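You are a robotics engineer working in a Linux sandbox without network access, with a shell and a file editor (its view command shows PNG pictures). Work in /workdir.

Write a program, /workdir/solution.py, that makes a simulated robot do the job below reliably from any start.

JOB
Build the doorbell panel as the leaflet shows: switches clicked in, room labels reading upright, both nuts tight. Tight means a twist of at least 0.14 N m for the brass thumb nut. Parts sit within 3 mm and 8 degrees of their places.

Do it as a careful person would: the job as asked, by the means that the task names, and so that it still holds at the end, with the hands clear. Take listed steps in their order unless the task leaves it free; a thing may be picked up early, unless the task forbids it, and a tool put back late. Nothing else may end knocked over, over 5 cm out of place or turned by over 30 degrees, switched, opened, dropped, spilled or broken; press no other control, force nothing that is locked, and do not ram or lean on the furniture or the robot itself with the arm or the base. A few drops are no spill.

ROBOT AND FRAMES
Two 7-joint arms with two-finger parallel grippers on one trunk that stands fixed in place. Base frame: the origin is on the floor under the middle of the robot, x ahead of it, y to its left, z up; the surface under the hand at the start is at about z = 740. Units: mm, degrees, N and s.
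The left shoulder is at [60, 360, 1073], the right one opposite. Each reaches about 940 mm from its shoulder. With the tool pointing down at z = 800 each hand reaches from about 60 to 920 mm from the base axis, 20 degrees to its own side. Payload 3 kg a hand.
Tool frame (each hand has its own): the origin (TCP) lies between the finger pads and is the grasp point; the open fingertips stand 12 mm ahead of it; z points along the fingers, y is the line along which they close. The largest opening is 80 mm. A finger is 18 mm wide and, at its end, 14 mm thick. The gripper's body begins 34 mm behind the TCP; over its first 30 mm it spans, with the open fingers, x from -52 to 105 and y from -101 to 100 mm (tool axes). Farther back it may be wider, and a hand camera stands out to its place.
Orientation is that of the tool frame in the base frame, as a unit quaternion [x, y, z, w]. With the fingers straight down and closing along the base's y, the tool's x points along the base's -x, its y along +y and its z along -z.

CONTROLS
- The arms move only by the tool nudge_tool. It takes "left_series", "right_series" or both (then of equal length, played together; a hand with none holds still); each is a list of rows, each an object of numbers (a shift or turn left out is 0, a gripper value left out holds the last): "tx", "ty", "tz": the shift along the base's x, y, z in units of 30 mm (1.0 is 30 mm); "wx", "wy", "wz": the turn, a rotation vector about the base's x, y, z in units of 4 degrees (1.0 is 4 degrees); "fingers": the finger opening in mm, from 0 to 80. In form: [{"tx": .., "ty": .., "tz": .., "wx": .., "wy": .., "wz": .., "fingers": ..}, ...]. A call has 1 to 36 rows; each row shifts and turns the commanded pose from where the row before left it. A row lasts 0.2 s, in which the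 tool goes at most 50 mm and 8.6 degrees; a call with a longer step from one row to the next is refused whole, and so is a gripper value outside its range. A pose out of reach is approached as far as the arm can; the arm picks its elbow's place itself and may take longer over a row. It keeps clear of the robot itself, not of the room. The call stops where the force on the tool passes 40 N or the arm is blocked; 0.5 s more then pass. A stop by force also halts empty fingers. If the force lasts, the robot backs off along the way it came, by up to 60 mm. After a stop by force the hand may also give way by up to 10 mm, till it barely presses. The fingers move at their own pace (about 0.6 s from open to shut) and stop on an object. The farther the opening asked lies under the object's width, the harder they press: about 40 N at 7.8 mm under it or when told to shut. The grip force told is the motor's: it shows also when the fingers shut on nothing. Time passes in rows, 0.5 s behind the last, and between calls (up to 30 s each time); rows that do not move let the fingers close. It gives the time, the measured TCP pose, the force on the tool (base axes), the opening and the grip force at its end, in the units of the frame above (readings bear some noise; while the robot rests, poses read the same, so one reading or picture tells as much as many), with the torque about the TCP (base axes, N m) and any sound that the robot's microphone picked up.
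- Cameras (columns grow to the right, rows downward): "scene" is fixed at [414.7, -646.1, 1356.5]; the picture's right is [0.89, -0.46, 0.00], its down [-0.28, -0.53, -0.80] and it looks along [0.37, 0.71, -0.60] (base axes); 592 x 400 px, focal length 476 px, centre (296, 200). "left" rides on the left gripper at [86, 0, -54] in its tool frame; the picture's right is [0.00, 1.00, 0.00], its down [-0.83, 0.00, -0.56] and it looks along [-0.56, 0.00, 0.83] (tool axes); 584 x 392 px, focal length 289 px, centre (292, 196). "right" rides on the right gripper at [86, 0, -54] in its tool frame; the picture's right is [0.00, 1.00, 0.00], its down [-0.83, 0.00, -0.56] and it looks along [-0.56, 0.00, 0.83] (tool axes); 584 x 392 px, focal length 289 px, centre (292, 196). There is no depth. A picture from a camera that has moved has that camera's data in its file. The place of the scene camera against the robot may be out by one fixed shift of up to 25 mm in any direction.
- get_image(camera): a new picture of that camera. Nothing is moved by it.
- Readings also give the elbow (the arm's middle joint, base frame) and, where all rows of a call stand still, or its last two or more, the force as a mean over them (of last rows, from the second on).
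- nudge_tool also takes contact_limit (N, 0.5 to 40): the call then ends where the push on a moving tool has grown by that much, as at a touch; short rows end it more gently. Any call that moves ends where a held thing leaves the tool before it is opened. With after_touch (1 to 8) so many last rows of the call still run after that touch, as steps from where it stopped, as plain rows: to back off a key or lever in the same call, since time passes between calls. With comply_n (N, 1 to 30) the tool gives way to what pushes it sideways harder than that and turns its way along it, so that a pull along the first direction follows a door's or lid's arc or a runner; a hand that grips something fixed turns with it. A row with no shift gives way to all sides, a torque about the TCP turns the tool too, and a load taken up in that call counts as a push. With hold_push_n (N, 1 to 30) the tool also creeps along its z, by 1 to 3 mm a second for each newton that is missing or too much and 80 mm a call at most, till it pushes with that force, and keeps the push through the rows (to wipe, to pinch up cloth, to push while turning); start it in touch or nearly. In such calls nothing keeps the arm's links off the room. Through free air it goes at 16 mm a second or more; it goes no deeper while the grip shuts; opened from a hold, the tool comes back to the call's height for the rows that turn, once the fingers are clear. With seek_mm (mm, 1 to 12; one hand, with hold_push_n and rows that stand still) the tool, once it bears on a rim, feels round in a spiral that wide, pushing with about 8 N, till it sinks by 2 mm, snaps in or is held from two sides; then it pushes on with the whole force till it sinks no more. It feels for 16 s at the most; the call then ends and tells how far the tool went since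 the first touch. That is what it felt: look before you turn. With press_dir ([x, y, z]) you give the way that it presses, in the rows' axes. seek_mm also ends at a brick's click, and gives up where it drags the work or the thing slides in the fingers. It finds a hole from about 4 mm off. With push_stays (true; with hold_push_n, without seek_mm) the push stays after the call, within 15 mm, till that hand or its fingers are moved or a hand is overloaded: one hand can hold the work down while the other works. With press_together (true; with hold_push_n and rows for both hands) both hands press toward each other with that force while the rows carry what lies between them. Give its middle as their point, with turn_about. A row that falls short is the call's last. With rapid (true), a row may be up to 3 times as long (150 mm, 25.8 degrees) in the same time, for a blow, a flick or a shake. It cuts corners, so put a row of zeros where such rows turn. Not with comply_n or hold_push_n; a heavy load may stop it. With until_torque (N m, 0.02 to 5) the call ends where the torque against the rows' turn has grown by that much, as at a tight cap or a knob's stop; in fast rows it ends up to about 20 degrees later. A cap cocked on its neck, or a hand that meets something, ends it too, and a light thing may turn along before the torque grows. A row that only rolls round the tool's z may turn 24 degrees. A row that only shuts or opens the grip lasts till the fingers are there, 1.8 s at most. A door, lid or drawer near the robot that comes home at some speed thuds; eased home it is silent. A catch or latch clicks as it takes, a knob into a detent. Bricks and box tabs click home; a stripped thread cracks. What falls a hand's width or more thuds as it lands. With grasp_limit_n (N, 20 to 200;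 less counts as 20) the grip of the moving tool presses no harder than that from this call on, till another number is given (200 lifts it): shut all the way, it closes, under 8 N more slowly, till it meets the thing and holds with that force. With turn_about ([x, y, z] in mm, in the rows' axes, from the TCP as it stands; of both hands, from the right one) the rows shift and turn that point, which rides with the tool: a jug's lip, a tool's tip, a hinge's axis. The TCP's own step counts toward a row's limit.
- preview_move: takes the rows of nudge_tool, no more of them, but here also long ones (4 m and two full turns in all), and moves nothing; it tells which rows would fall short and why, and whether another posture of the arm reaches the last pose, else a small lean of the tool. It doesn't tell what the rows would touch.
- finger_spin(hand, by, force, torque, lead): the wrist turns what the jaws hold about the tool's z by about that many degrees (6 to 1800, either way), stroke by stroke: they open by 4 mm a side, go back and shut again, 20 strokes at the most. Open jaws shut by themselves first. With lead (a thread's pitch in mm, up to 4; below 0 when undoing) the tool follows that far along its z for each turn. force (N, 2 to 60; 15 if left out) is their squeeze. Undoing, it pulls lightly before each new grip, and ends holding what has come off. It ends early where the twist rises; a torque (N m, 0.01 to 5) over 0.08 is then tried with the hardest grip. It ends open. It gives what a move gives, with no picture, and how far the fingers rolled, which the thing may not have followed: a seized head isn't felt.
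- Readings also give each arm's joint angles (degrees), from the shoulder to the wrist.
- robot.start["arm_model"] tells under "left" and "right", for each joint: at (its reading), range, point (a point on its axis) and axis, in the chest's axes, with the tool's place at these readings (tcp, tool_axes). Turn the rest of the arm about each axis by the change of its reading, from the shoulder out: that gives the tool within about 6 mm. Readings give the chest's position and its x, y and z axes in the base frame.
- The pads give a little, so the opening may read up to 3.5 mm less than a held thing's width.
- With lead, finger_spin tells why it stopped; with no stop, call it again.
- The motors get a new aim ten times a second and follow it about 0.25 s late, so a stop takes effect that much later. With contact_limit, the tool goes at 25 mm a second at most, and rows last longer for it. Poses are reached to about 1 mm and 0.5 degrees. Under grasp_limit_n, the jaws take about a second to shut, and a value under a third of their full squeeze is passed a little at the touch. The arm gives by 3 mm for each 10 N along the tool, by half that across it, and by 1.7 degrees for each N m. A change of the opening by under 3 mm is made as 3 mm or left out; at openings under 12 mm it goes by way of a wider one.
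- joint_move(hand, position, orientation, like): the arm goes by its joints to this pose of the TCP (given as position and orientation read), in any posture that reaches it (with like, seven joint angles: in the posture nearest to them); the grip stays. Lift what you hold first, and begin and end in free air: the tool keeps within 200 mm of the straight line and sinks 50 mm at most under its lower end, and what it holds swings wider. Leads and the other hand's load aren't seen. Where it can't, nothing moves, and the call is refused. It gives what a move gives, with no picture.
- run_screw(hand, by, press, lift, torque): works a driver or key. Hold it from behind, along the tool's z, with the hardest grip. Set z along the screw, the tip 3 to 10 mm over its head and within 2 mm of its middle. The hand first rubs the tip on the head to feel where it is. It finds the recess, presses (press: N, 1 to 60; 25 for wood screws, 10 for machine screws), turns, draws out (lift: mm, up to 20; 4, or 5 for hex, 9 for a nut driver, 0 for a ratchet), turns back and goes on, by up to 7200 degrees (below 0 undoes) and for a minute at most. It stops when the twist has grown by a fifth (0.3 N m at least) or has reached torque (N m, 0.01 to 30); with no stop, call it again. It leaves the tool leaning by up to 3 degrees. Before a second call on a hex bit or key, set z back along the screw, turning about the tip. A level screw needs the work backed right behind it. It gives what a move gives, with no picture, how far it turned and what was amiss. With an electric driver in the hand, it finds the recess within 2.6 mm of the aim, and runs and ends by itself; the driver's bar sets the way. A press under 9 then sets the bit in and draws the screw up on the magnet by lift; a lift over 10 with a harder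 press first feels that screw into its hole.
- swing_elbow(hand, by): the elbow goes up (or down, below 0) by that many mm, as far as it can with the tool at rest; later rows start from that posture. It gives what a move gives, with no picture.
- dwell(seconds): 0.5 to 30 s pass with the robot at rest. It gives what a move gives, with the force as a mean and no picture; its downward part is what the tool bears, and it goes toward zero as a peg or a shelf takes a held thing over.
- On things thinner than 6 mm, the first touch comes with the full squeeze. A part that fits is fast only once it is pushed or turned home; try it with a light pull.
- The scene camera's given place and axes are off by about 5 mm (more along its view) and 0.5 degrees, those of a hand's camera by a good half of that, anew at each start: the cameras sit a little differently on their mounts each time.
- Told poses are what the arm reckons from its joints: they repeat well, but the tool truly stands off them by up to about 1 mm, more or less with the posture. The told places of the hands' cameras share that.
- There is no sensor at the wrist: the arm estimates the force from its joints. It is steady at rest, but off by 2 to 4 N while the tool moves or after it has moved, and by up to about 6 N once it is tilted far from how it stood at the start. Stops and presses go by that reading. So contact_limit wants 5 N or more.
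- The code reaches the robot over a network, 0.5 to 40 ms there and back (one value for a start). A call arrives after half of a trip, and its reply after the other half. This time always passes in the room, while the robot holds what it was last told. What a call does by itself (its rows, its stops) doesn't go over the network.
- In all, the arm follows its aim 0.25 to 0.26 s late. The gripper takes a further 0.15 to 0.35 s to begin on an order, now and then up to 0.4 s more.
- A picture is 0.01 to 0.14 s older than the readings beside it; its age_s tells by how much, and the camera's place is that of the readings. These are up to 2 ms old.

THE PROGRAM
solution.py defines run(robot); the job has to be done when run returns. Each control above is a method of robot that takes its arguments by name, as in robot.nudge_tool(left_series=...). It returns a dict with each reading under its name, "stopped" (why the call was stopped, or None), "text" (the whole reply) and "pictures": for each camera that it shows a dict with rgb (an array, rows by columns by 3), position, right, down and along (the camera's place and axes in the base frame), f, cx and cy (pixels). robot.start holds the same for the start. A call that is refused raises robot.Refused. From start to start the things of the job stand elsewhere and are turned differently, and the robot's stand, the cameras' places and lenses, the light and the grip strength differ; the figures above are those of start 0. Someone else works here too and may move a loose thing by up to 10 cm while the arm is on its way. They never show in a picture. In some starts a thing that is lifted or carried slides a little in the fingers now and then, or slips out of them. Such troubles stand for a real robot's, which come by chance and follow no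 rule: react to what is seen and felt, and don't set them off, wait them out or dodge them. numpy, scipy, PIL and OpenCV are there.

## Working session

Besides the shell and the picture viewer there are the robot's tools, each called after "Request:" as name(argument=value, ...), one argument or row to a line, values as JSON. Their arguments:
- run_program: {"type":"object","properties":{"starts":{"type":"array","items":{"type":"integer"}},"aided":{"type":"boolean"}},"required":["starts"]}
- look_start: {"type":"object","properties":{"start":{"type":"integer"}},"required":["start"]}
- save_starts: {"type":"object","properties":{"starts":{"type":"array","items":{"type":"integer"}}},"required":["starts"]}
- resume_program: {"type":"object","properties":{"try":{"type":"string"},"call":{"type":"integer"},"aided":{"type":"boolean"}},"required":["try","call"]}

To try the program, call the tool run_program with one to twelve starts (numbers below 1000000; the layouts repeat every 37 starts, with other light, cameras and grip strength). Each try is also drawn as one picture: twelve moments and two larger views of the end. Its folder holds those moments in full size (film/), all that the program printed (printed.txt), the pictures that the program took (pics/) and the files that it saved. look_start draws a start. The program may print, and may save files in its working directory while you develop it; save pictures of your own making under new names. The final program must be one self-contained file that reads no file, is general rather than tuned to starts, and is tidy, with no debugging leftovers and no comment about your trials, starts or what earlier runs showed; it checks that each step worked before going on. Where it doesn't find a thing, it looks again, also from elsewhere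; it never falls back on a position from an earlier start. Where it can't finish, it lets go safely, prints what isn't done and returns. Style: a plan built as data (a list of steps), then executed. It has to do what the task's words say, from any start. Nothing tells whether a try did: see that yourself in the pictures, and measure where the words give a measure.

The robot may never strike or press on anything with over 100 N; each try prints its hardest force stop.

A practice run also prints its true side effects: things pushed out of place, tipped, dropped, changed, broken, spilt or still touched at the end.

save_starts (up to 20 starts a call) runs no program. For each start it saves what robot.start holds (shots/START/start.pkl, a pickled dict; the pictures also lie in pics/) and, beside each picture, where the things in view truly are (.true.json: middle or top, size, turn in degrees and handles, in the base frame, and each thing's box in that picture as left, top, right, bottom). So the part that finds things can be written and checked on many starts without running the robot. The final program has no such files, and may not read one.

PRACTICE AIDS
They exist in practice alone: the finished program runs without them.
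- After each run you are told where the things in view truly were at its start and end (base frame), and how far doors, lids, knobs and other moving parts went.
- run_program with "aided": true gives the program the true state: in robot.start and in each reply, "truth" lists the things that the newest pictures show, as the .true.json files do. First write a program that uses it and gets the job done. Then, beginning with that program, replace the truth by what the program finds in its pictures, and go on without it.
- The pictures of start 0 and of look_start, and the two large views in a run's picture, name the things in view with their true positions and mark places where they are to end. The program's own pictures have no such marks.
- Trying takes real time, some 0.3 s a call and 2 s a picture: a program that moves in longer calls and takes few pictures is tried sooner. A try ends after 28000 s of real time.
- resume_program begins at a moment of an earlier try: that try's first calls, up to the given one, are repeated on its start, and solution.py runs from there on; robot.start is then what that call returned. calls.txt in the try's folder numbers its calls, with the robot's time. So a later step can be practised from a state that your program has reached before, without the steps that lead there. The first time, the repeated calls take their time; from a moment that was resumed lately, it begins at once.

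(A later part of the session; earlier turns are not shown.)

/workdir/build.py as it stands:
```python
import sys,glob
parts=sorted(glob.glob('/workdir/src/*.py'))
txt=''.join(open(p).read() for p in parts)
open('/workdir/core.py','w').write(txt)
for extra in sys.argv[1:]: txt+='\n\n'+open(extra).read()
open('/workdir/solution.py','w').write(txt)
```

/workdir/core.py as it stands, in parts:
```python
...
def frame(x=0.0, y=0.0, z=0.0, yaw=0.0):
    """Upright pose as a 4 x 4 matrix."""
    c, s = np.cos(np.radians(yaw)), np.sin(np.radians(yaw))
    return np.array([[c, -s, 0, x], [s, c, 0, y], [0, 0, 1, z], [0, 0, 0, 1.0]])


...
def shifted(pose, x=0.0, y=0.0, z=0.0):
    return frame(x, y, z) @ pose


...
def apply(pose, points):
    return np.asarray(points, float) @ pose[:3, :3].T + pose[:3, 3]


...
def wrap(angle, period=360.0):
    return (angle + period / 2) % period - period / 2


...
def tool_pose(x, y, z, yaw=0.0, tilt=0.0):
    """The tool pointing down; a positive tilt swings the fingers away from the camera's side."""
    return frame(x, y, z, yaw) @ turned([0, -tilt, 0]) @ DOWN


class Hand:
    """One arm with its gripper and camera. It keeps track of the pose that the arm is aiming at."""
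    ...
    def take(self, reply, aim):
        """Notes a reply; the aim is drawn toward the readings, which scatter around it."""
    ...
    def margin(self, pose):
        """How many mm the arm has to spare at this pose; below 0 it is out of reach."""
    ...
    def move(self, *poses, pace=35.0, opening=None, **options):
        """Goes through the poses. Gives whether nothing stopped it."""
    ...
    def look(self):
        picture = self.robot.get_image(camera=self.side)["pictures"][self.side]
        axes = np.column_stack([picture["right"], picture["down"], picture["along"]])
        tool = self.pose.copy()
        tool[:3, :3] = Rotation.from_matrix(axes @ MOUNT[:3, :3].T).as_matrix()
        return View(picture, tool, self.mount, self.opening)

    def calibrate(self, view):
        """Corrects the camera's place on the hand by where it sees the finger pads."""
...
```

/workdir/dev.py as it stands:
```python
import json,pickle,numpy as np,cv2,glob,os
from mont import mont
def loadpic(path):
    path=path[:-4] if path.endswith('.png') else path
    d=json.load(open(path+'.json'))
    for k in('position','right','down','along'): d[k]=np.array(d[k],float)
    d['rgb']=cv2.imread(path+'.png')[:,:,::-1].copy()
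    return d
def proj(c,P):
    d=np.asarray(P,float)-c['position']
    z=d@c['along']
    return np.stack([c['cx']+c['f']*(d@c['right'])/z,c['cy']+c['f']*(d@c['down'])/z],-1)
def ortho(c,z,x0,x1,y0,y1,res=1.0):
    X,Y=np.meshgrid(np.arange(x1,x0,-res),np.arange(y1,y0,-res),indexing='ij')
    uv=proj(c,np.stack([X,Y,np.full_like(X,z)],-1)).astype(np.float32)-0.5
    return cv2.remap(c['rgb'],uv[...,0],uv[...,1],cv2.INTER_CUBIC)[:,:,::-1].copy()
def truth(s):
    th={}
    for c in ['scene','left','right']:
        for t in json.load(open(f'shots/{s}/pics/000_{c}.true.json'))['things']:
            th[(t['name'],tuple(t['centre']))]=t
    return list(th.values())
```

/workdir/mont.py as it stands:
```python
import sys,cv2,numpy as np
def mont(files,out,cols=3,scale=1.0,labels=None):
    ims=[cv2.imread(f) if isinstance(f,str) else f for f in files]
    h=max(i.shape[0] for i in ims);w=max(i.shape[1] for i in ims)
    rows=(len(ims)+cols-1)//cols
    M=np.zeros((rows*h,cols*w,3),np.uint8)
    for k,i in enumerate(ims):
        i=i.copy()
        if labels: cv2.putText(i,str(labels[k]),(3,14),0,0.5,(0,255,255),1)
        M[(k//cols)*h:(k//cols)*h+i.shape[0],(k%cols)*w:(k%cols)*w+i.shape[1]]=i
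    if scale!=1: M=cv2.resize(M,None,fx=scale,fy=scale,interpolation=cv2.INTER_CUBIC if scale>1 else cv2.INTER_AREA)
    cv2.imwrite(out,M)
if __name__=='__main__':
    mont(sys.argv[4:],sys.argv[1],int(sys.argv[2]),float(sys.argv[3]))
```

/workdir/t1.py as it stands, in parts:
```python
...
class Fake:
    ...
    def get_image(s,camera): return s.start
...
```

View /workdir/v/a.png

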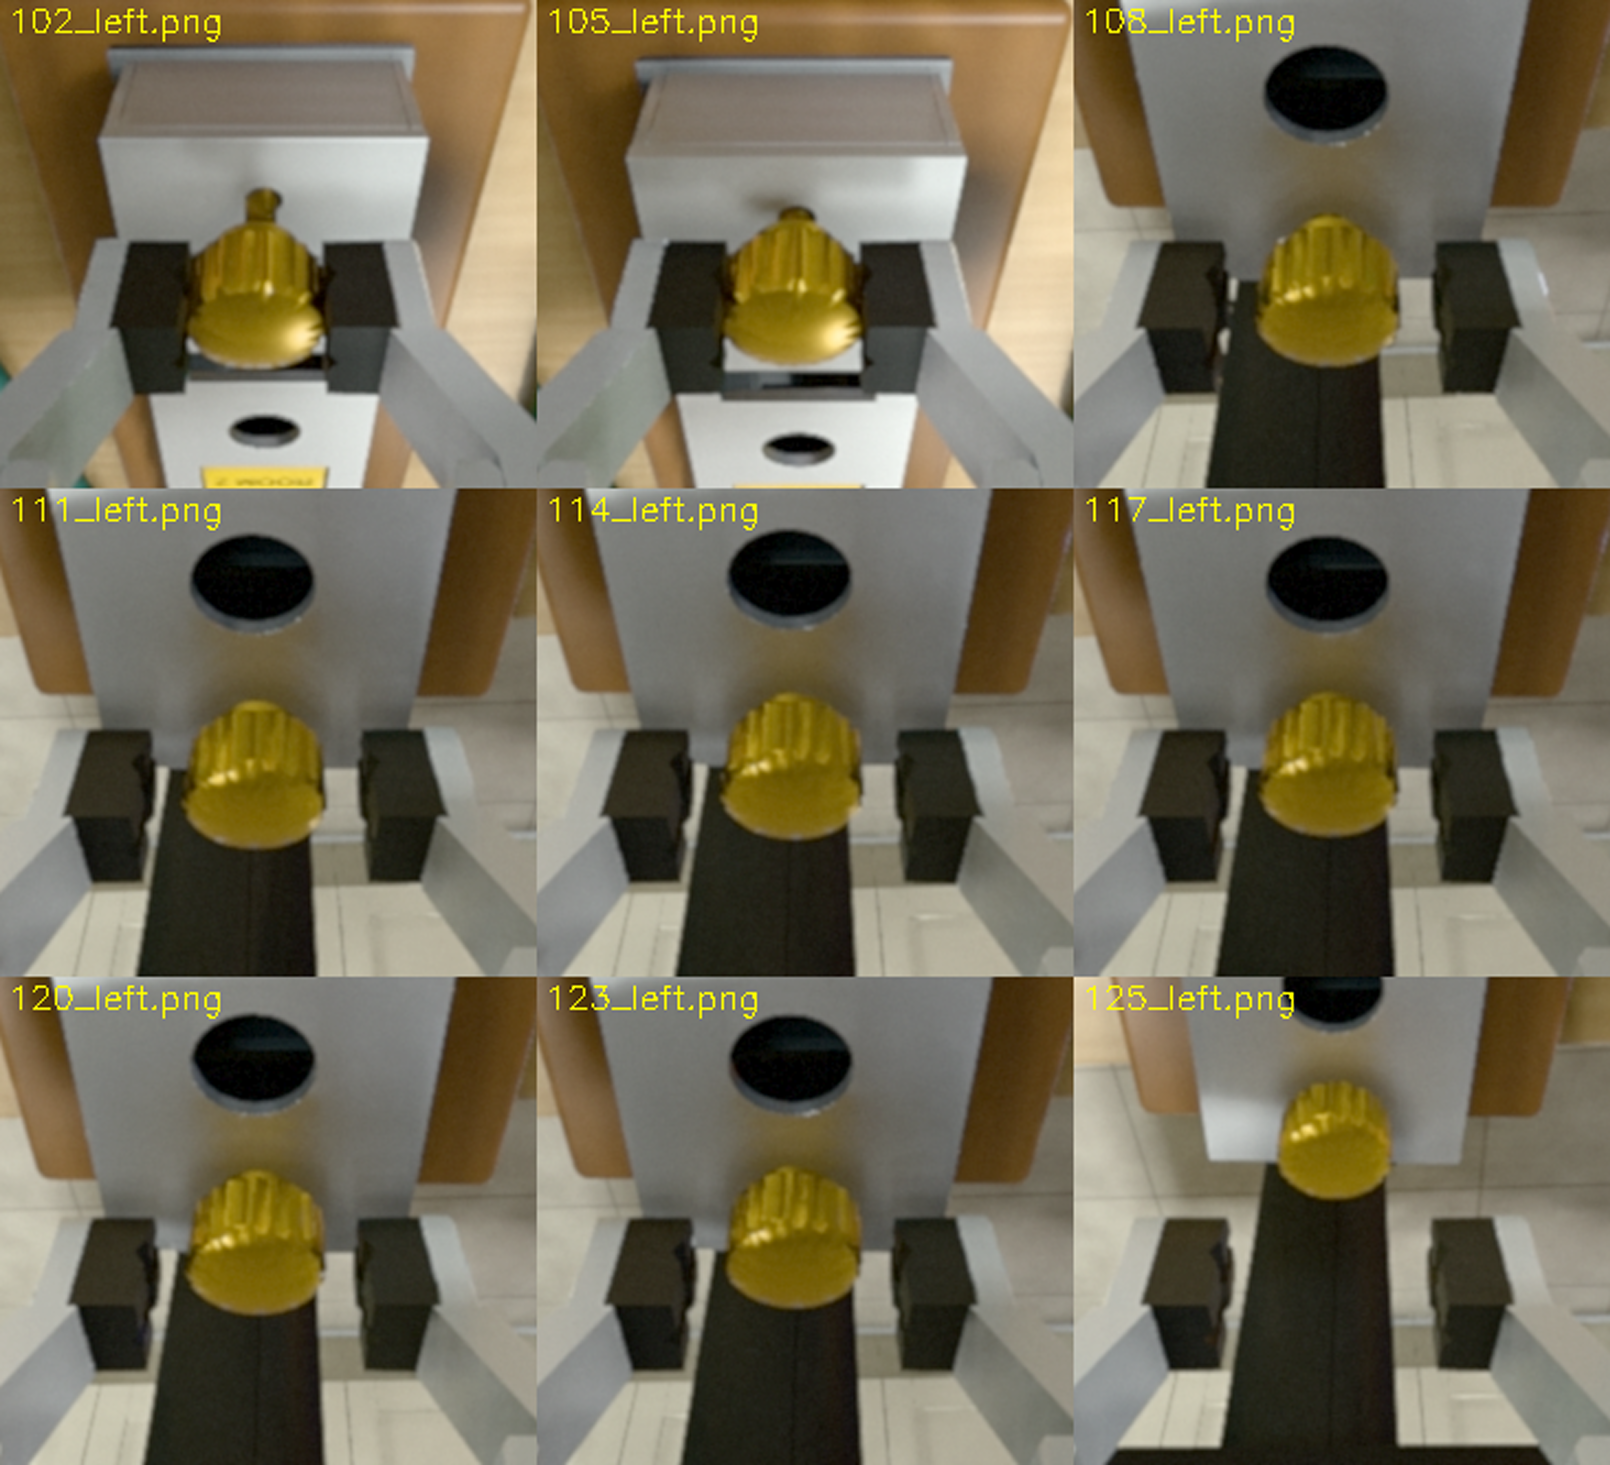

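```bash
cd /workdir && python3 - <<'E'
import pickle
log=pickle.load(open('runs/010_start0/log.pkl','rb'))
for n,kw,o in log:
    if n!='get_image': print(n,o['left_wrist_torque'],o['left_orientation'],o['left_joint angles'])
    else: print('   ',[t for t in o['truth'] if 'nut' in t['name']] if isinstance(o['truth'],list) else o['truth'])
print(log[3][2]['text'])
E
cat runs/010_start0/calls.txt | tail -20
```

```text
start [0.19, 0.03, -0.03] [0.024, 1.0, 0.0, 0.003] [33.8, 40.8, 7.2, 99.7, -7.7, 39.7, 42.4]
nudge_tool [-0.04, 0.08, -0.01] [0.024, 1.0, 0.0, 0.003] [33.8, 41.3, 7.1, 99.6, -7.7, 39.3, 42.3]
    [{'name': 'brass thumb nut', 'centre': [838.0, 167.0, 752.0], 'size': [22.0, 22.0, 16.0], 'yaw': 92.0, 'tilt': 0, 'foot_top_z': [744.0, 760.0]}, {'name': 'brass thumb nut', 'centre': [568.0, -71.0, 799.0], 'size': [22.0, 22.0, 16.0], 'yaw': 93.0, 'tilt': 0, 'foot_top_z': [791.0, 807.0]}]
finger_spin [-0.1, -0.2, -0.08] [1.0, -0.025, -0.002, 0.0] [7.8, 49.3, 37.0, 97.5, -38.6, 46.8, -120.2]
    [{'name': 'brass thumb nut', 'centre': [838.0, 167.0, 752.0], 'size': [22.0, 22.0, 16.0], 'yaw': 92.0, 'tilt': 0, 'foot_top_z': [744.0, 760.0]}, {'name': 'brass thumb nut', 'centre': [567.0, -70.0, 798.0], 'size': [22.0, 22.0, 16.0], 'yaw': 94.0, 'tilt': 0, 'foot_top_z': [790.0, 806.0]}]
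finger_spin [-0.19, -0.03, 0.02] [1.0, -0.028, -0.002, -0.004] [9.4, 48.6, 35.2, 97.4, -37.0, 46.7, -121.2]
    [{'name': 'brass thumb nut', 'centre': [838.0, 167.0, 752.0], 'size': [22.0, 22.0, 16.0], 'yaw': 92.0, 'tilt': 0, 'foot_top_z': [744.0, 760.0]}, {'name': 'brass thumb nut', 'centre': [567.0, -69.0, 797.0], 'size': [22.0, 22.0, 16.0], 'yaw': 96.0, 'tilt': 0, 'foot_top_z': [789.0, 805.0]}]
finger_spin [0.02, 0.04, 0.02] [1.0, -0.029, -0.001, -0.004] [10.0, 48.1, 34.4, 97.7, -36.2, 46.2, -121.7]
    [{'name': 'brass thumb nut', 'centre': [838.0, 167.0, 752.0], 'size': [22.0, 22.0, 16.0], 'yaw': 92.0, 'tilt': 0, 'foot_top_z': [744.0, 760.0]}, {'name': 'brass thumb nut', 'centre': [567.0, -69.0, 796.0], 'size': [22.0, 22.0, 16.0], 'yaw': 101.0, 'tilt': 0, 'foot_top_z': [788.0, 804.0]}]
finger_spin [-0.12, 0.16, -0.04] [1.0, -0.03, -0.001, -0.005] [10.3, 47.9, 33.9, 97.7, -35.8, 46.2, -122.1]
    [{'name': 'brass thumb nut', 'centre': [838.0, 167.0, 752.0], 'size': [22.0, 22.0, 16.0], 'yaw': 92.0, 'tilt': 0, 'foot_top_z': [744.0, 760.0]}, {'name': 'brass thumb nut', 'centre': [567.0, -68.0, 795.0], 'size': [22.0, 22.0, 16.0], 'yaw': 101.0, 'tilt': 0, 'foot_top_z': [787.0, 803.0]}]
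finger_spin [0.1, -0.14, 0.21] [0.999, -0.031, 0.003, -0.009] [10.7, 47.3, 33.5, 98.3, -36.0, 45.9, -121.6]
    [{'name': 'brass thumb nut', 'centre': [838.0, 167.0, 752.0], 'size': [22.0, 22.0, 16.0], 'yaw': 92.0, 'tilt': 0, 'foot_top_z': [744.0, 760.0]}, {'name': 'brass thumb nut', 'centre': [565.0, -68.0, 794.0], 'size': [22.0, 22.0, 16.0], 'yaw': 102.0, 'tilt': 0, 'foot_top_z': [786.0, 802.0]}]
finger_spin [0.05, 0.19, -0.03] [0.999, -0.03, 0.001, -0.01] [10.8, 47.3, 33.5, 98.3, -35.8, 46.1, -121.8]
    [{'name': 'brass thumb nut', 'centre': [838.0, 167.0, 752.0], 'size': [22.0, 22.0, 16.0], 'yaw': 92.0, 'tilt': 0, 'foot_top_z': [744.0, 760.0]}, {'name': 'brass thumb nut', 'centre': [565.0, -67.0, 793.0], 'size': [22.0, 22.0, 16.0], 'yaw': 102.0, 'tilt': 0, 'foot_top_z': [785.0, 801.0]}]
nudge_tool [-0.13, 0.1, -0.05] [0.999, -0.03, 0.001, -0.01] [9.7, 44.8, 34.9, 98.9, -34.3, 47.9, -122.6]
    [{'name': 'brass thumb nut', 'centre': [838.0, 167.0, 752.0], 'size': [22.0, 22.0, 16.0], 'yaw': 92.0, 'tilt': 0, 'foot_top_z': [744.0, 760.0]}, {'name': 'brass thumb nut', 'centre': [565.0, -67.0, 793.0], 'size': [22.0, 22.0, 16.0], 'yaw': 102.0, 'tilt': 0, 'foot_top_z': [785.0, 801.0]}]
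clock: 116.4
left_position: [566.9, -69.9, 805.2]
left_orientation: [1.0, -0.025, -0.002, 0.0]
left_ft_force: [-1.6, 1.0, -0.1]
left_mean force: [-1.64, 1.02, -0.14]
left_wrist_torque: [-0.1, -0.2, -0.08]
left_gripper_width: 34.4
left_grip_force: 0.1
left_joint angles: [7.8, 49.3, 37.0, 97.5, -38.6, 46.8, -120.2]
left_elbow: [332.9, 273.0, 1228.9]
right_position: [561.0, -349.2, 949.1]
right_orientation: [0.001, 1.0, 0.001, 0.0]
right_ft_force: [-0.1, -0.7, 0.0]
right_mean force: [-0.09, -0.64, -0.06]
right_wrist_torque: [-0.03, -0.09, -0.19]
right_gripper_width: 73.9
right_grip_force: 0.0
right_joint angles: [2.3, 2.1, -1.1, 135.8, 0.2, 42.1, 1.2]
right_elbow: [154.1, -358.1, 1386.1]
chest position: [0.1, 0.0, 1072.9]
chest axes: [[1.0, 0.0, 0.0], [0.0, 1.0, 0.0], [0.0, 0.0, 1.0]]
fingers rolled: 360.0
strokes: 3
84 93.6 s nudge_tool
85 93.6 s get_image
86 95.6 s nudge_tool
87 95.7 s get_image
88 97.2 s nudge_tool
89 97.2 s get_image
90 116.4 s finger_spin
91 116.4 s get_image
92 144.5 s finger_spin
93 144.5 s get_image
94 172.9 s finger_spin
95 172.9 s get_image
96 201.0 s finger_spin
97 201.1 s get_image
98 229.1 s finger_spin
99 229.1 s get_image
100 256.6 s finger_spin
101 256.6 s get_image
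102 257.4 s nudge_tool
103 257.4 s get_image
```

```bash
cd /workdir && cat > exp3.py <<'E'
def tr(r): print('      ',[(t['name'][-5:],t['centre'],t['yaw']) for t in r['truth'] if 'nut' in t['name'] or 'plate' in t['name']],r['left_wrist_torque'] if 'left_wrist_torque' in r else '')
def run(robot):
    L=Hand(robot,'left')
    for k in range(4):
        r=robot.finger_spin(hand='left',by=1800,force=15,torque=0.25,lead=1.0); L.take(r,None); tr(robot.get_image(camera='left'))
        print(r['stopped'],r['left_wrist_torque'])
        if r['stopped']: break
    L.move(shifted(L.aim,z=25)); L.look()
E
python3 build.py exp3.py devwrap.py
```

```text
(no output)
```

Request:
resume_program(
  try="010_start0",
  call=89,
  aided=true,
)

```text
start 0: the program ran to its end; ended at 278 s after 8 calls; force stops 0; side effects: none; picture: runs/011_start0/film.png
truly, at the start (base frame, mm): bell back plate middle [721.0, -75.0, 768.0], turned -92.0 degrees; bell button middle [649.0, 283.0, 749.0], turned -17.0 degrees; red room label middle [731.0, -215.0, 756.0], turned -83.0 degrees; bell button middle [764.0, 124.0, 753.0], turned 92.0 degrees; yellow room label middle [661.0, -224.0, 756.0], turned -83.0 degrees; bell button middle [766.0, 66.0, 753.0], turned 92.0 degrees; blue room label middle [800.0, -207.0, 756.0], turned -83.0 degrees; bell cover middle [741.0, -301.0, 756.0], turned -83.0 degrees; bell switch middle [805.0, 300.0, 750.0], turned 94.0 degrees; bell switch middle [689.0, 122.0, 754.0], turned -88.0 degrees; bell switch middle [691.0, 64.0, 754.0], turned -88.0 degrees; brass thumb nut middle [838.0, 167.0, 752.0], turned 92.0 degrees; brass thumb nut middle [841.0, 87.0, 752.0], turned 92.0 degrees; teal cover tray middle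 [737.0, -265.0, 746.0], turned -83.0 degrees; teal switch tray middle [764.0, 124.0, 746.0], turned -88.0 degrees
truly, at the end (base frame, mm): bell back plate middle [665.0, -73.0, 768.0], turned -94.0 degrees; red room label middle [651.0, -233.0, 756.0], turned -85.0 degrees; yellow room label middle [679.0, -74.0, 773.0], turned -94.0 degrees; bell button middle [766.0, 66.0, 753.0], turned 92.0 degrees; blue room label middle [800.0, -207.0, 756.0], turned -83.0 degrees; bell cover middle [664.0, -73.0, 773.0], turned -94.0 degrees; bell switch middle [689.0, 122.0, 754.0], turned -88.0 degrees; bell switch middle [691.0, 64.0, 754.0], turned -88.0 degrees; brass thumb nut middle [565.0, -66.0, 793.0], turned 69.0 degrees; teal cover tray middle [737.0, -265.0, 746.0], turned -83.0 degrees; teal switch tray middle [764.0, 124.0, 746.0], turned -88.0 degrees
   #1 t161.2 finge l [566.9, -68.9, 804.7] F[1.1, 1.6, -0.1] w34.0 g0.0 j4 97 {'hand': 'left', 'by': 1800, 'force': 15, 'torque': 0.25, 'lead': 1.0} fingers rolled: 1160.0 | strokes: 7
       [('plate', [667.0, -74.0, 768.0], -93.0), ('b nut', [567.0, -69.0, 796.0], 21.0)] 
None [-0.13, 0.11, -0.15]
   #3 t221.6 finge l [565.8, -65.8, 804.4] F[-0.6, -0.6, -0.4] w33.8 g0.1 j4 98 {'hand': 'left', 'by': 1800, 'force': 15, 'torque': 0.25, 'lead': 1.0} fingers rolled: 900.0 | strokes: 6
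       [('plate', [666.0, -73.0, 768.0], -94.0), ('b nut', [566.0, -66.0, 793.0], -159.0)] 
None [-0.06, -0.11, -0.05]
   #5 t277.0 finge l [566.0, -65.8, 805.7] F[-0.1, 0.7, -0.9] w33.1 g0.1 j4 101 {'hand': 'left', 'by': 1800, 'force': 15, 'torque': 0.25, 'lead': 1.0} fingers rolled: 318.0 | strokes: 7 | stopped: the twist at the wrist rose to the torque asked for
       [('plate', [665.0, -73.0, 768.0], -94.0), ('b nut', [565.0, -66.0, 793.0], 69.0)] 
the twist at the wrist rose to the torque asked for [-0.17, 0.09, 0.11]
   #7 t277.7 nudge l [565.7, -65.3, 830.2] F[-0.5, 1.4, -0.3] w33.1 g0.0 j4 101
```

```bash
cd /workdir && tail -8 runs/011_start0/calls.txt; cat > exp3.py <<'E'
def tr(r): print('      ',[(t['name'][-5:],t['centre'],t['yaw']) for t in r['truth'] if 'nut' in t['name'] or 'plate' in t['name']],r['left_wrist_torque'] if 'left_wrist_torque' in r else '')
def run(robot):
    L=Hand(robot,'left')
    L.move(shifted(L.aim,z=-5))
    for tq in (0.2,0.25,0.3,0.4,0.5,0.7,1.0):
        r=robot.finger_spin(hand='left',by=180,force=15,torque=tq,lead=1.0); L.take(r,None); tr(robot.get_image(camera='left'))
        print(r['stopped'],r['left_wrist_torque'])
    L.move(shifted(L.aim,z=25)); L.look()
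E
python3 build.py exp3.py devwrap.py
```

```text
90 161.2 s finger_spin
91 161.2 s get_image
92 221.6 s finger_spin
93 221.6 s get_image
94 277.0 s finger_spin
95 277.0 s get_image
96 277.7 s nudge_tool
97 277.8 s get_image
```

Request:
resume_program(
  try="011_start0",
  call=95,
  aided=true,
)

```text
start 0: the program ran to its end; ended at 423 s after 17 calls; force stops 0; side effects: none; picture: runs/012_start0/film.png
truly, at the start (base frame, mm): bell back plate middle [721.0, -75.0, 768.0], turned -92.0 degrees; bell button middle [649.0, 283.0, 749.0], turned -17.0 degrees; red room label middle [731.0, -215.0, 756.0], turned -83.0 degrees; bell button middle [764.0, 124.0, 753.0], turned 92.0 degrees; yellow room label middle [661.0, -224.0, 756.0], turned -83.0 degrees; bell button middle [766.0, 66.0, 753.0], turned 92.0 degrees; blue room label middle [800.0, -207.0, 756.0], turned -83.0 degrees; bell cover middle [741.0, -301.0, 756.0], turned -83.0 degrees; bell switch middle [805.0, 300.0, 750.0], turned 94.0 degrees; bell switch middle [689.0, 122.0, 754.0], turned -88.0 degrees; bell switch middle [691.0, 64.0, 754.0], turned -88.0 degrees; brass thumb nut middle [838.0, 167.0, 752.0], turned 92.0 degrees; brass thumb nut middle [841.0, 87.0, 752.0], turned 92.0 degrees; teal cover tray middle [737.0, -265.0, 746.0], turned -83.0 degrees; teal switch tray middle [764.0, 124.0, 746.0], turned -88.0 degrees
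truly, at the end (base frame, mm): bell back plate middle [662.0, -71.0, 768.0], turned -95.0 degrees; red room label middle [651.0, -233.0, 756.0], turned -85.0 degrees; yellow room label middle [677.0, -73.0, 773.0], turned -95.0 degrees; blue room label middle [800.0, -207.0, 756.0], turned -83.0 degrees; bell cover middle [661.0, -71.0, 773.0], turned -95.0 degrees; bell switch middle [689.0, 122.0, 754.0], turned -88.0 degrees; bell switch middle [691.0, 64.0, 754.0], turned -88.0 degrees; brass thumb nut middle [563.0, -62.0, 793.0], turned 63.0 degrees; teal cover tray middle [737.0, -265.0, 746.0], turned -83.0 degrees; teal switch tray middle [764.0, 124.0, 746.0], turned -88.0 degrees
   #1 t277.8 nudge l [565.9, -65.8, 800.4] F[-0.4, 1.0, 0.1] w33.1 g0.1 j4 101  
   #2 t290.6 finge l [565.8, -66.1, 800.9] F[0.4, 1.7, 0.1] w34.0 g0.0 j4 100 {'hand': 'left', 'by': 180, 'force': 15, 'torque': 0.2, 'lead': 1.0} fingers rolled: 21.0 | strokes: 2 | stopped: the twist at the wrist rose to the torque asked for
       [('plate', [665.0, -73.0, 768.0], -94.0), ('b nut', [566.0, -66.0, 793.0], 69.0)] 
the twist at the wrist rose to the torque asked for [-0.26, 0.28, 0.08]
   #4 t300.9 finge l [563.5, -64.4, 801.8] F[1.0, -1.1, -1.3] w33.1 g0.0 j4 100 {'hand': 'left', 'by': 180, 'force': 15, 'torque': 0.25, 'lead': 1.0} fingers rolled: 180.0 | strokes: 2
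       [('plate', [665.0, -72.0, 768.0], -94.0), ('b nut', [565.0, -65.0, 793.0], 68.0)] 
None [0.03, 0.2, -0.01]
   #6 t328.9 finge l [564.7, -65.1, 801.4] F[0.0, 0.9, 1.6] w33.1 g0.0 j4 98 {'hand': 'left', 'by': 180, 'force': 15, 'torque': 0.3, 'lead': 1.0} fingers rolled: 180.0 | strokes: 4
       [('plate', [665.0, -72.0, 768.0], -95.0), ('b nut', [565.0, -64.0, 793.0], 67.0)] 
None [-0.06, 0.23, 0.05]
   #8 t352.7 finge l [565.4, -65.0, 802.1] F[1.0, 1.8, -1.5] w33.1 g0.0 j4 98 {'hand': 'left', 'by': 180, 'force': 15, 'torque': 0.4, 'lead': 1.0} fingers rolled: 180.0 | strokes: 3
       [('plate', [665.0, -72.0, 768.0], -95.0), ('b nut', [565.0, -64.0, 793.0], 67.0)] 
None [-0.12, 0.32, -0.03]
   #10 t376.6 finge l [565.0, -64.4, 802.9] F[0.4, 0.4, -0.1] w33.1 g0.1 j4 98 {'hand': 'left', 'by': 180, 'force': 15, 'torque': 0.5, 'lead': 1.0} fingers rolled: 180.0 | strokes: 3
       [('plate', [665.0, -72.0, 768.0], -95.0), ('b nut', [565.0, -65.0, 793.0], 66.0)] 
None [0.05, 0.25, -0.11]
   #12 t399.2 finge l [563.9, -64.8, 803.4] F[-1.0, 0.6, -1.6] w32.9 g0.0 j4 98 {'hand': 'left', 'by': 180, 'force': 15, 'torque': 0.7, 'lead': 1.0} fingers rolled: 180.0 | strokes: 3
       [('plate', [665.0, -73.0, 768.0], -94.0), ('b nut', [565.0, -65.0, 793.0], 66.0)] 
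None [0.02, 0.06, 0.0]
   #14 t422.2 finge l [563.9, -64.0, 803.7] F[-1.8, 0.4, 0.4] w32.9 g0.1 j4 99 {'hand': 'left', 'by': 180, 'force': 15, 'torque': 1.0, 'lead': 1.0} fingers rolled: 180.0 | strokes: 3
       [('plate', [662.0, -71.0, 768.0], -95.0), ('b nut', [563.0, -62.0, 793.0], 63.0)] 
None [-0.29, -0.07, 0.05]
   #16 t422.9 nudge l [564.1, -63.8, 829.2] F[0.2, -0.2, -1.4] w32.9 g0.1 j4 100
```

```bash
cd /workdir && cat > col.py <<'E'
from dev import *
from core import *
import matplotlib; matplotlib.use('Agg'); import matplotlib.pyplot as plt
E
python3 col.py 2>&1 | tail -1; python3 - <<'E'
import sys; sys.path.insert(0,'/workdir')
from mont import mont
import os; os.chdir('/workdir')
mont([f'shots/{s}/pics/000_left.png' for s in range(0,30)],'v/a.png',5,0.65,list(range(30)))
E
```

```text
ModuleNotFoundError: No module named 'matplotlib'
```

View /workdir/v/a.png

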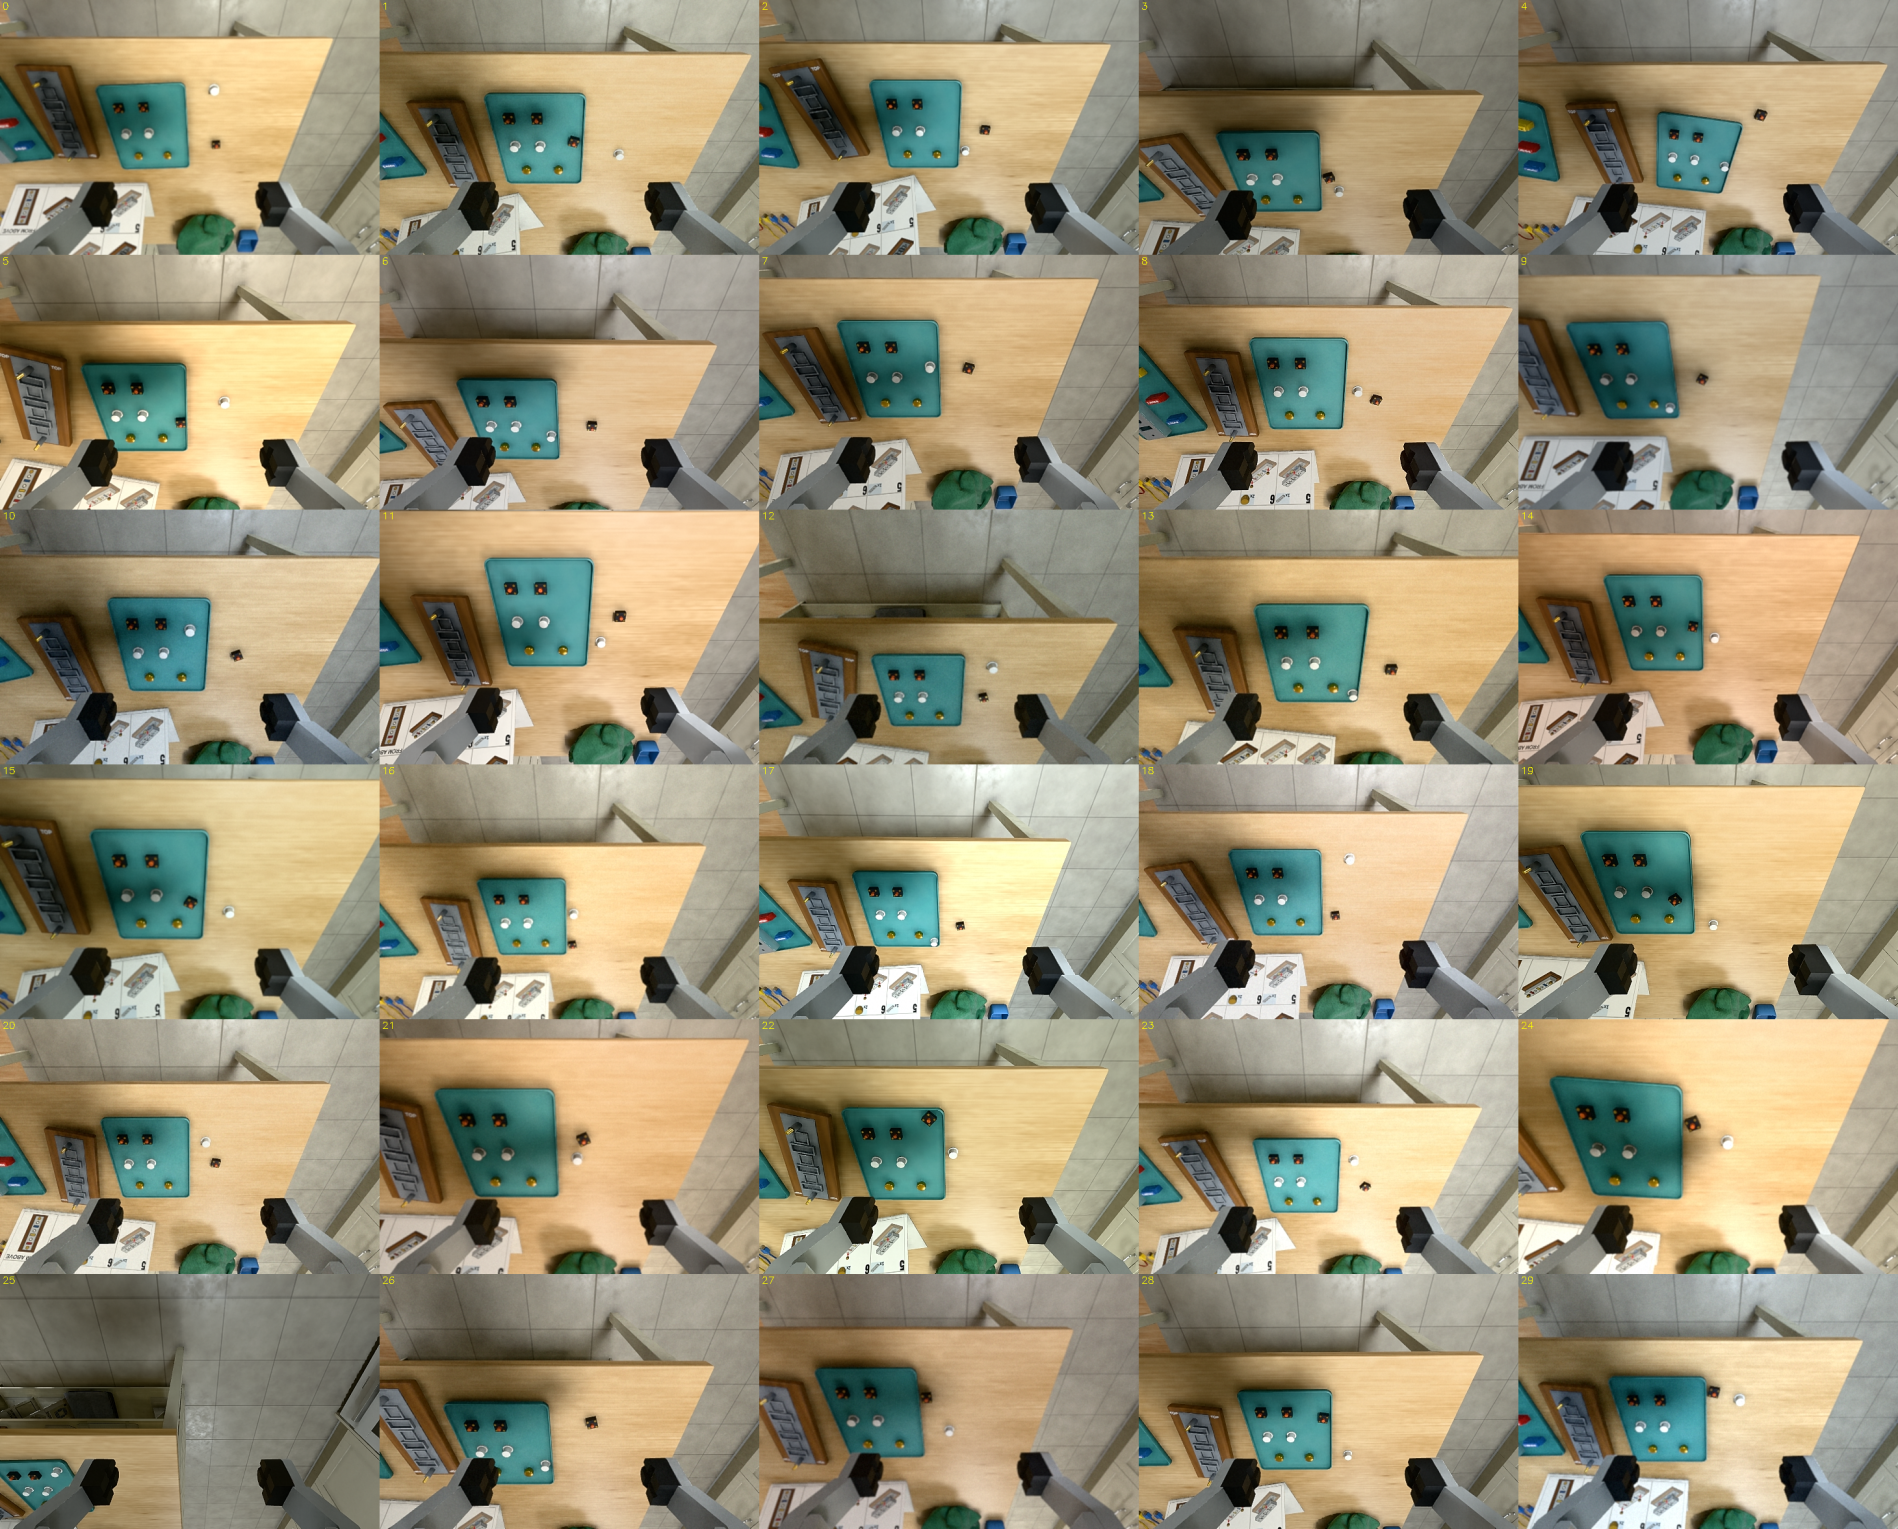

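```bash
cd /workdir && cat > col.py <<'E'
from dev import *
from core import *
import collections
D=collections.defaultdict(list)
def px(c,P):
    uv=proj(c,P)-.5
    if not(3<uv[0]<580 and 3<uv[1]<270): return None
    return cv2.getRectSubPix(c['rgb'].astype(np.float32),(3,3),tuple(uv)).reshape(-1,3).mean(0)
for s in range(40):
  th=truth(s)
  for cam in('left','right'):
    c=loadpic(f'shots/{s}/pics/000_{cam}')
    o=ortho(c,740,600,900,-600,600,4)[:,:,::-1].reshape(-1,3).astype(float)
    m=(o[:,0]>o[:,1])&(o[:,1]>o[:,2]*1.1)&(o[:,0]>90)&(o[:,2]>o[:,0]*.4)
    if m.sum()<500: continue
    ref=np.median(o[m],0); D['table'].append((ref,ref))
    for q in o[m][::400]: D['tablepx'].append((q,ref))
    for t in th:
        n=t['name'];x,y,_=t['centre'];T=frame(x,y,t['foot_top_z'][0],t['yaw']+90)
        pts={'bell back plate':[('wood',(u,v,17)) for u in(-60,0,60) for v in(-43,43)]+[('deck',(u,v,20.5)) for u in(-12,45) for v in(-24,24)],
             'bell cover':[('cover',(u,v,24)) for u in(-70,-12,45) for v in(-20,20)],'bell button':[('button',(0,0,16))],'bell switch':[('stem',(0,0,18)),('switch',(0,8,12))],
             'brass thumb nut':[('nut',(0,0,14)),('nut',(-9,0,9))]}.get(n)
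        if 'label' in n: pts=[(n[:3],(-6,v,17)) for v in(-10,10)]
        if 'tray' in n: pts=[('tray',(u,v,4)) for u,v in((-100,-70),(-100,80),(0,88),(100,0))] if 'switch' in n else [('tray',(u,88,4)) for u in(-100,0,100)]
        for k,p in pts:
            v=px(c,apply(T,p))
            if v is not None: D[k].append((v,ref))
for k,v in D.items():
    a=np.array([x[0] for x in v])+4;r=np.array([x[1] for x in v])+4
    f=lambda a:np.c_[np.log(a[:,0]/a[:,1]),np.log(a[:,2]/a[:,1]),np.log(a.max(1)/200)]
    q=lambda z:' '.join('[%5.2f %5.2f %5.2f]'%tuple(np.percentile(z[:,i],[2,50,98])) for i in range(3))
    print(f'{k:8s}{len(a):5d} raw',q(f(a)),' wb',q(f(a/r*[204,172,122])))
E
python3 col.py
```

```text
table      80 raw [ 0.11  0.17  0.24] [-0.46 -0.33 -0.24] [-0.30 -0.03  0.25]  wb [ 0.17  0.17  0.17] [-0.34 -0.34 -0.34] [ 0.02  0.02  0.02]
tablepx  1490 raw [ 0.03  0.17  0.27] [-0.55 -0.34 -0.12] [-0.63 -0.05  0.26]  wb [ 0.02  0.17  0.24] [-0.56 -0.34 -0.17] [-0.58  0.02  0.25]
wood      391 raw [ 0.19  0.39  0.53] [-1.60 -0.82 -0.19] [-1.29 -0.65 -0.22]  wb [ 0.17  0.40  0.49] [-1.64 -0.83 -0.21] [-1.30 -0.63 -0.16]
deck      263 raw [-0.17 -0.06  0.16] [-0.24  0.02  0.13] [-1.57 -0.55 -0.11]  wb [-0.13 -0.06  0.15] [-0.24  0.02  0.12] [-1.59 -0.58  0.01]
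button    161 raw [-0.15 -0.02  0.07] [-0.13 -0.02  0.04] [-0.55  0.14  0.26]  wb [-0.18 -0.01  0.06] [-0.16 -0.05  0.06] [-0.53  0.07  0.52]
red        91 raw [ 0.59  1.59  2.13] [-1.03 -0.50 -0.05] [-1.15 -0.56  0.01]  wb [ 0.65  1.59  2.19] [-0.91 -0.48 -0.06] [-1.07 -0.41 -0.03]
blu        91 raw [-2.28 -1.80 -0.68] [ 0.41  0.54  0.62] [-1.05 -0.63 -0.20]  wb [-2.24 -1.80 -0.68] [ 0.37  0.55  0.66] [-1.11 -0.51 -0.11]
stem      158 raw [-0.75  0.64  0.99] [-1.33 -0.67  0.06] [-1.88 -0.57  0.12]  wb [-0.74  0.66  0.95] [-1.32 -0.70  0.07] [-1.95 -0.63  0.02]
switch    157 raw [-1.08  0.17  0.88] [-1.08 -0.30  0.11] [-2.58 -1.43 -0.13]  wb [-1.09  0.18  0.85] [-1.05 -0.32  0.04] [-2.69 -1.41 -0.09]
nut       195 raw [-0.50  0.19  0.32] [-2.82 -1.50 -0.06] [-0.79 -0.38  0.04]  wb [-0.54  0.20  0.28] [-2.85 -1.45 -0.03] [-0.68 -0.35  0.10]
tray      363 raw [-1.34 -0.77 -0.52] [-0.12 -0.02  0.08] [-1.15 -0.53 -0.04]  wb [-1.32 -0.76 -0.51] [-0.15 -0.03  0.07] [-1.21 -0.45  0.07]
yel        84 raw [-0.27  0.15  0.21] [-2.95 -2.03 -0.62] [-1.01 -0.35  0.14]  wb [-0.26  0.14  0.17] [-2.91 -2.00 -0.59] [-0.72 -0.20  0.15]
cover     223 raw [-0.09 -0.02  0.05] [-0.09 -0.01  0.07] [-0.52 -0.20  0.11]  wb [-0.07 -0.03 -0.01] [-0.03  0.03  0.07] [-0.29 -0.03  0.16]
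```

```bash
cd /workdir && cat > exp4.py <<'E'
def run(robot):
    L,R=Hand(robot,'left'),Hand(robot,'right')
    for h in(L,R): h.calibrate(h.look())
    th={}
    def note(r):
        for t in r['truth']: th[(t['name'],tuple(t['centre']))]=t
    note(robot.start)
    R.move(tool_pose(480,-400,980))
    for h in(L,R):
        o=h.outward
        h.move(tool_pose(595,170*o,1010)); note(robot.get_image(camera=h.side))
        h.move(tool_pose(680,200*o,930)); h.look()
        T=list(th.values())
        mine=[t for t in T if 'tray' not in t['name'] and 'plate' not in t['name'] and (('label' in t['name'] or 'cover' in t['name'])==(h is R))]
        mine.sort(key=lambda t:-t['centre'][1]); seen=set()
        for t in mine:
            if t['name'] in seen: continue
            seen.add(t['name']); x,y,_=t['centre']
            yaw=wrap(t['yaw']+90,90) if t['name'].split()[-1] not in('nut','button') else 0
            p=tool_pose(x,y,815,yaw)
            while h.margin(p)<3: p=shifted(p,-3)
            h.move(shifted(p,z=25),p,opening=80 if 'cover' in t['name'] else 60); h.look()
            h.move(shifted(p,z=-32)); h.look(); h.move(shifted(p,z=25))
        pl=[t for t in T if 'plate' in t['name']][0]
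        p=tool_pose(min(pl['centre'][0],760),pl['centre'][1],850,0)
        while h.margin(p)<3: p=shifted(p,-3)
        h.move(p); h.look()
        h.move(tool_pose(480,400*o,980),opening=80)
E
python3 build.py exp4.py devwrap.py
```

```text
(no output)
```

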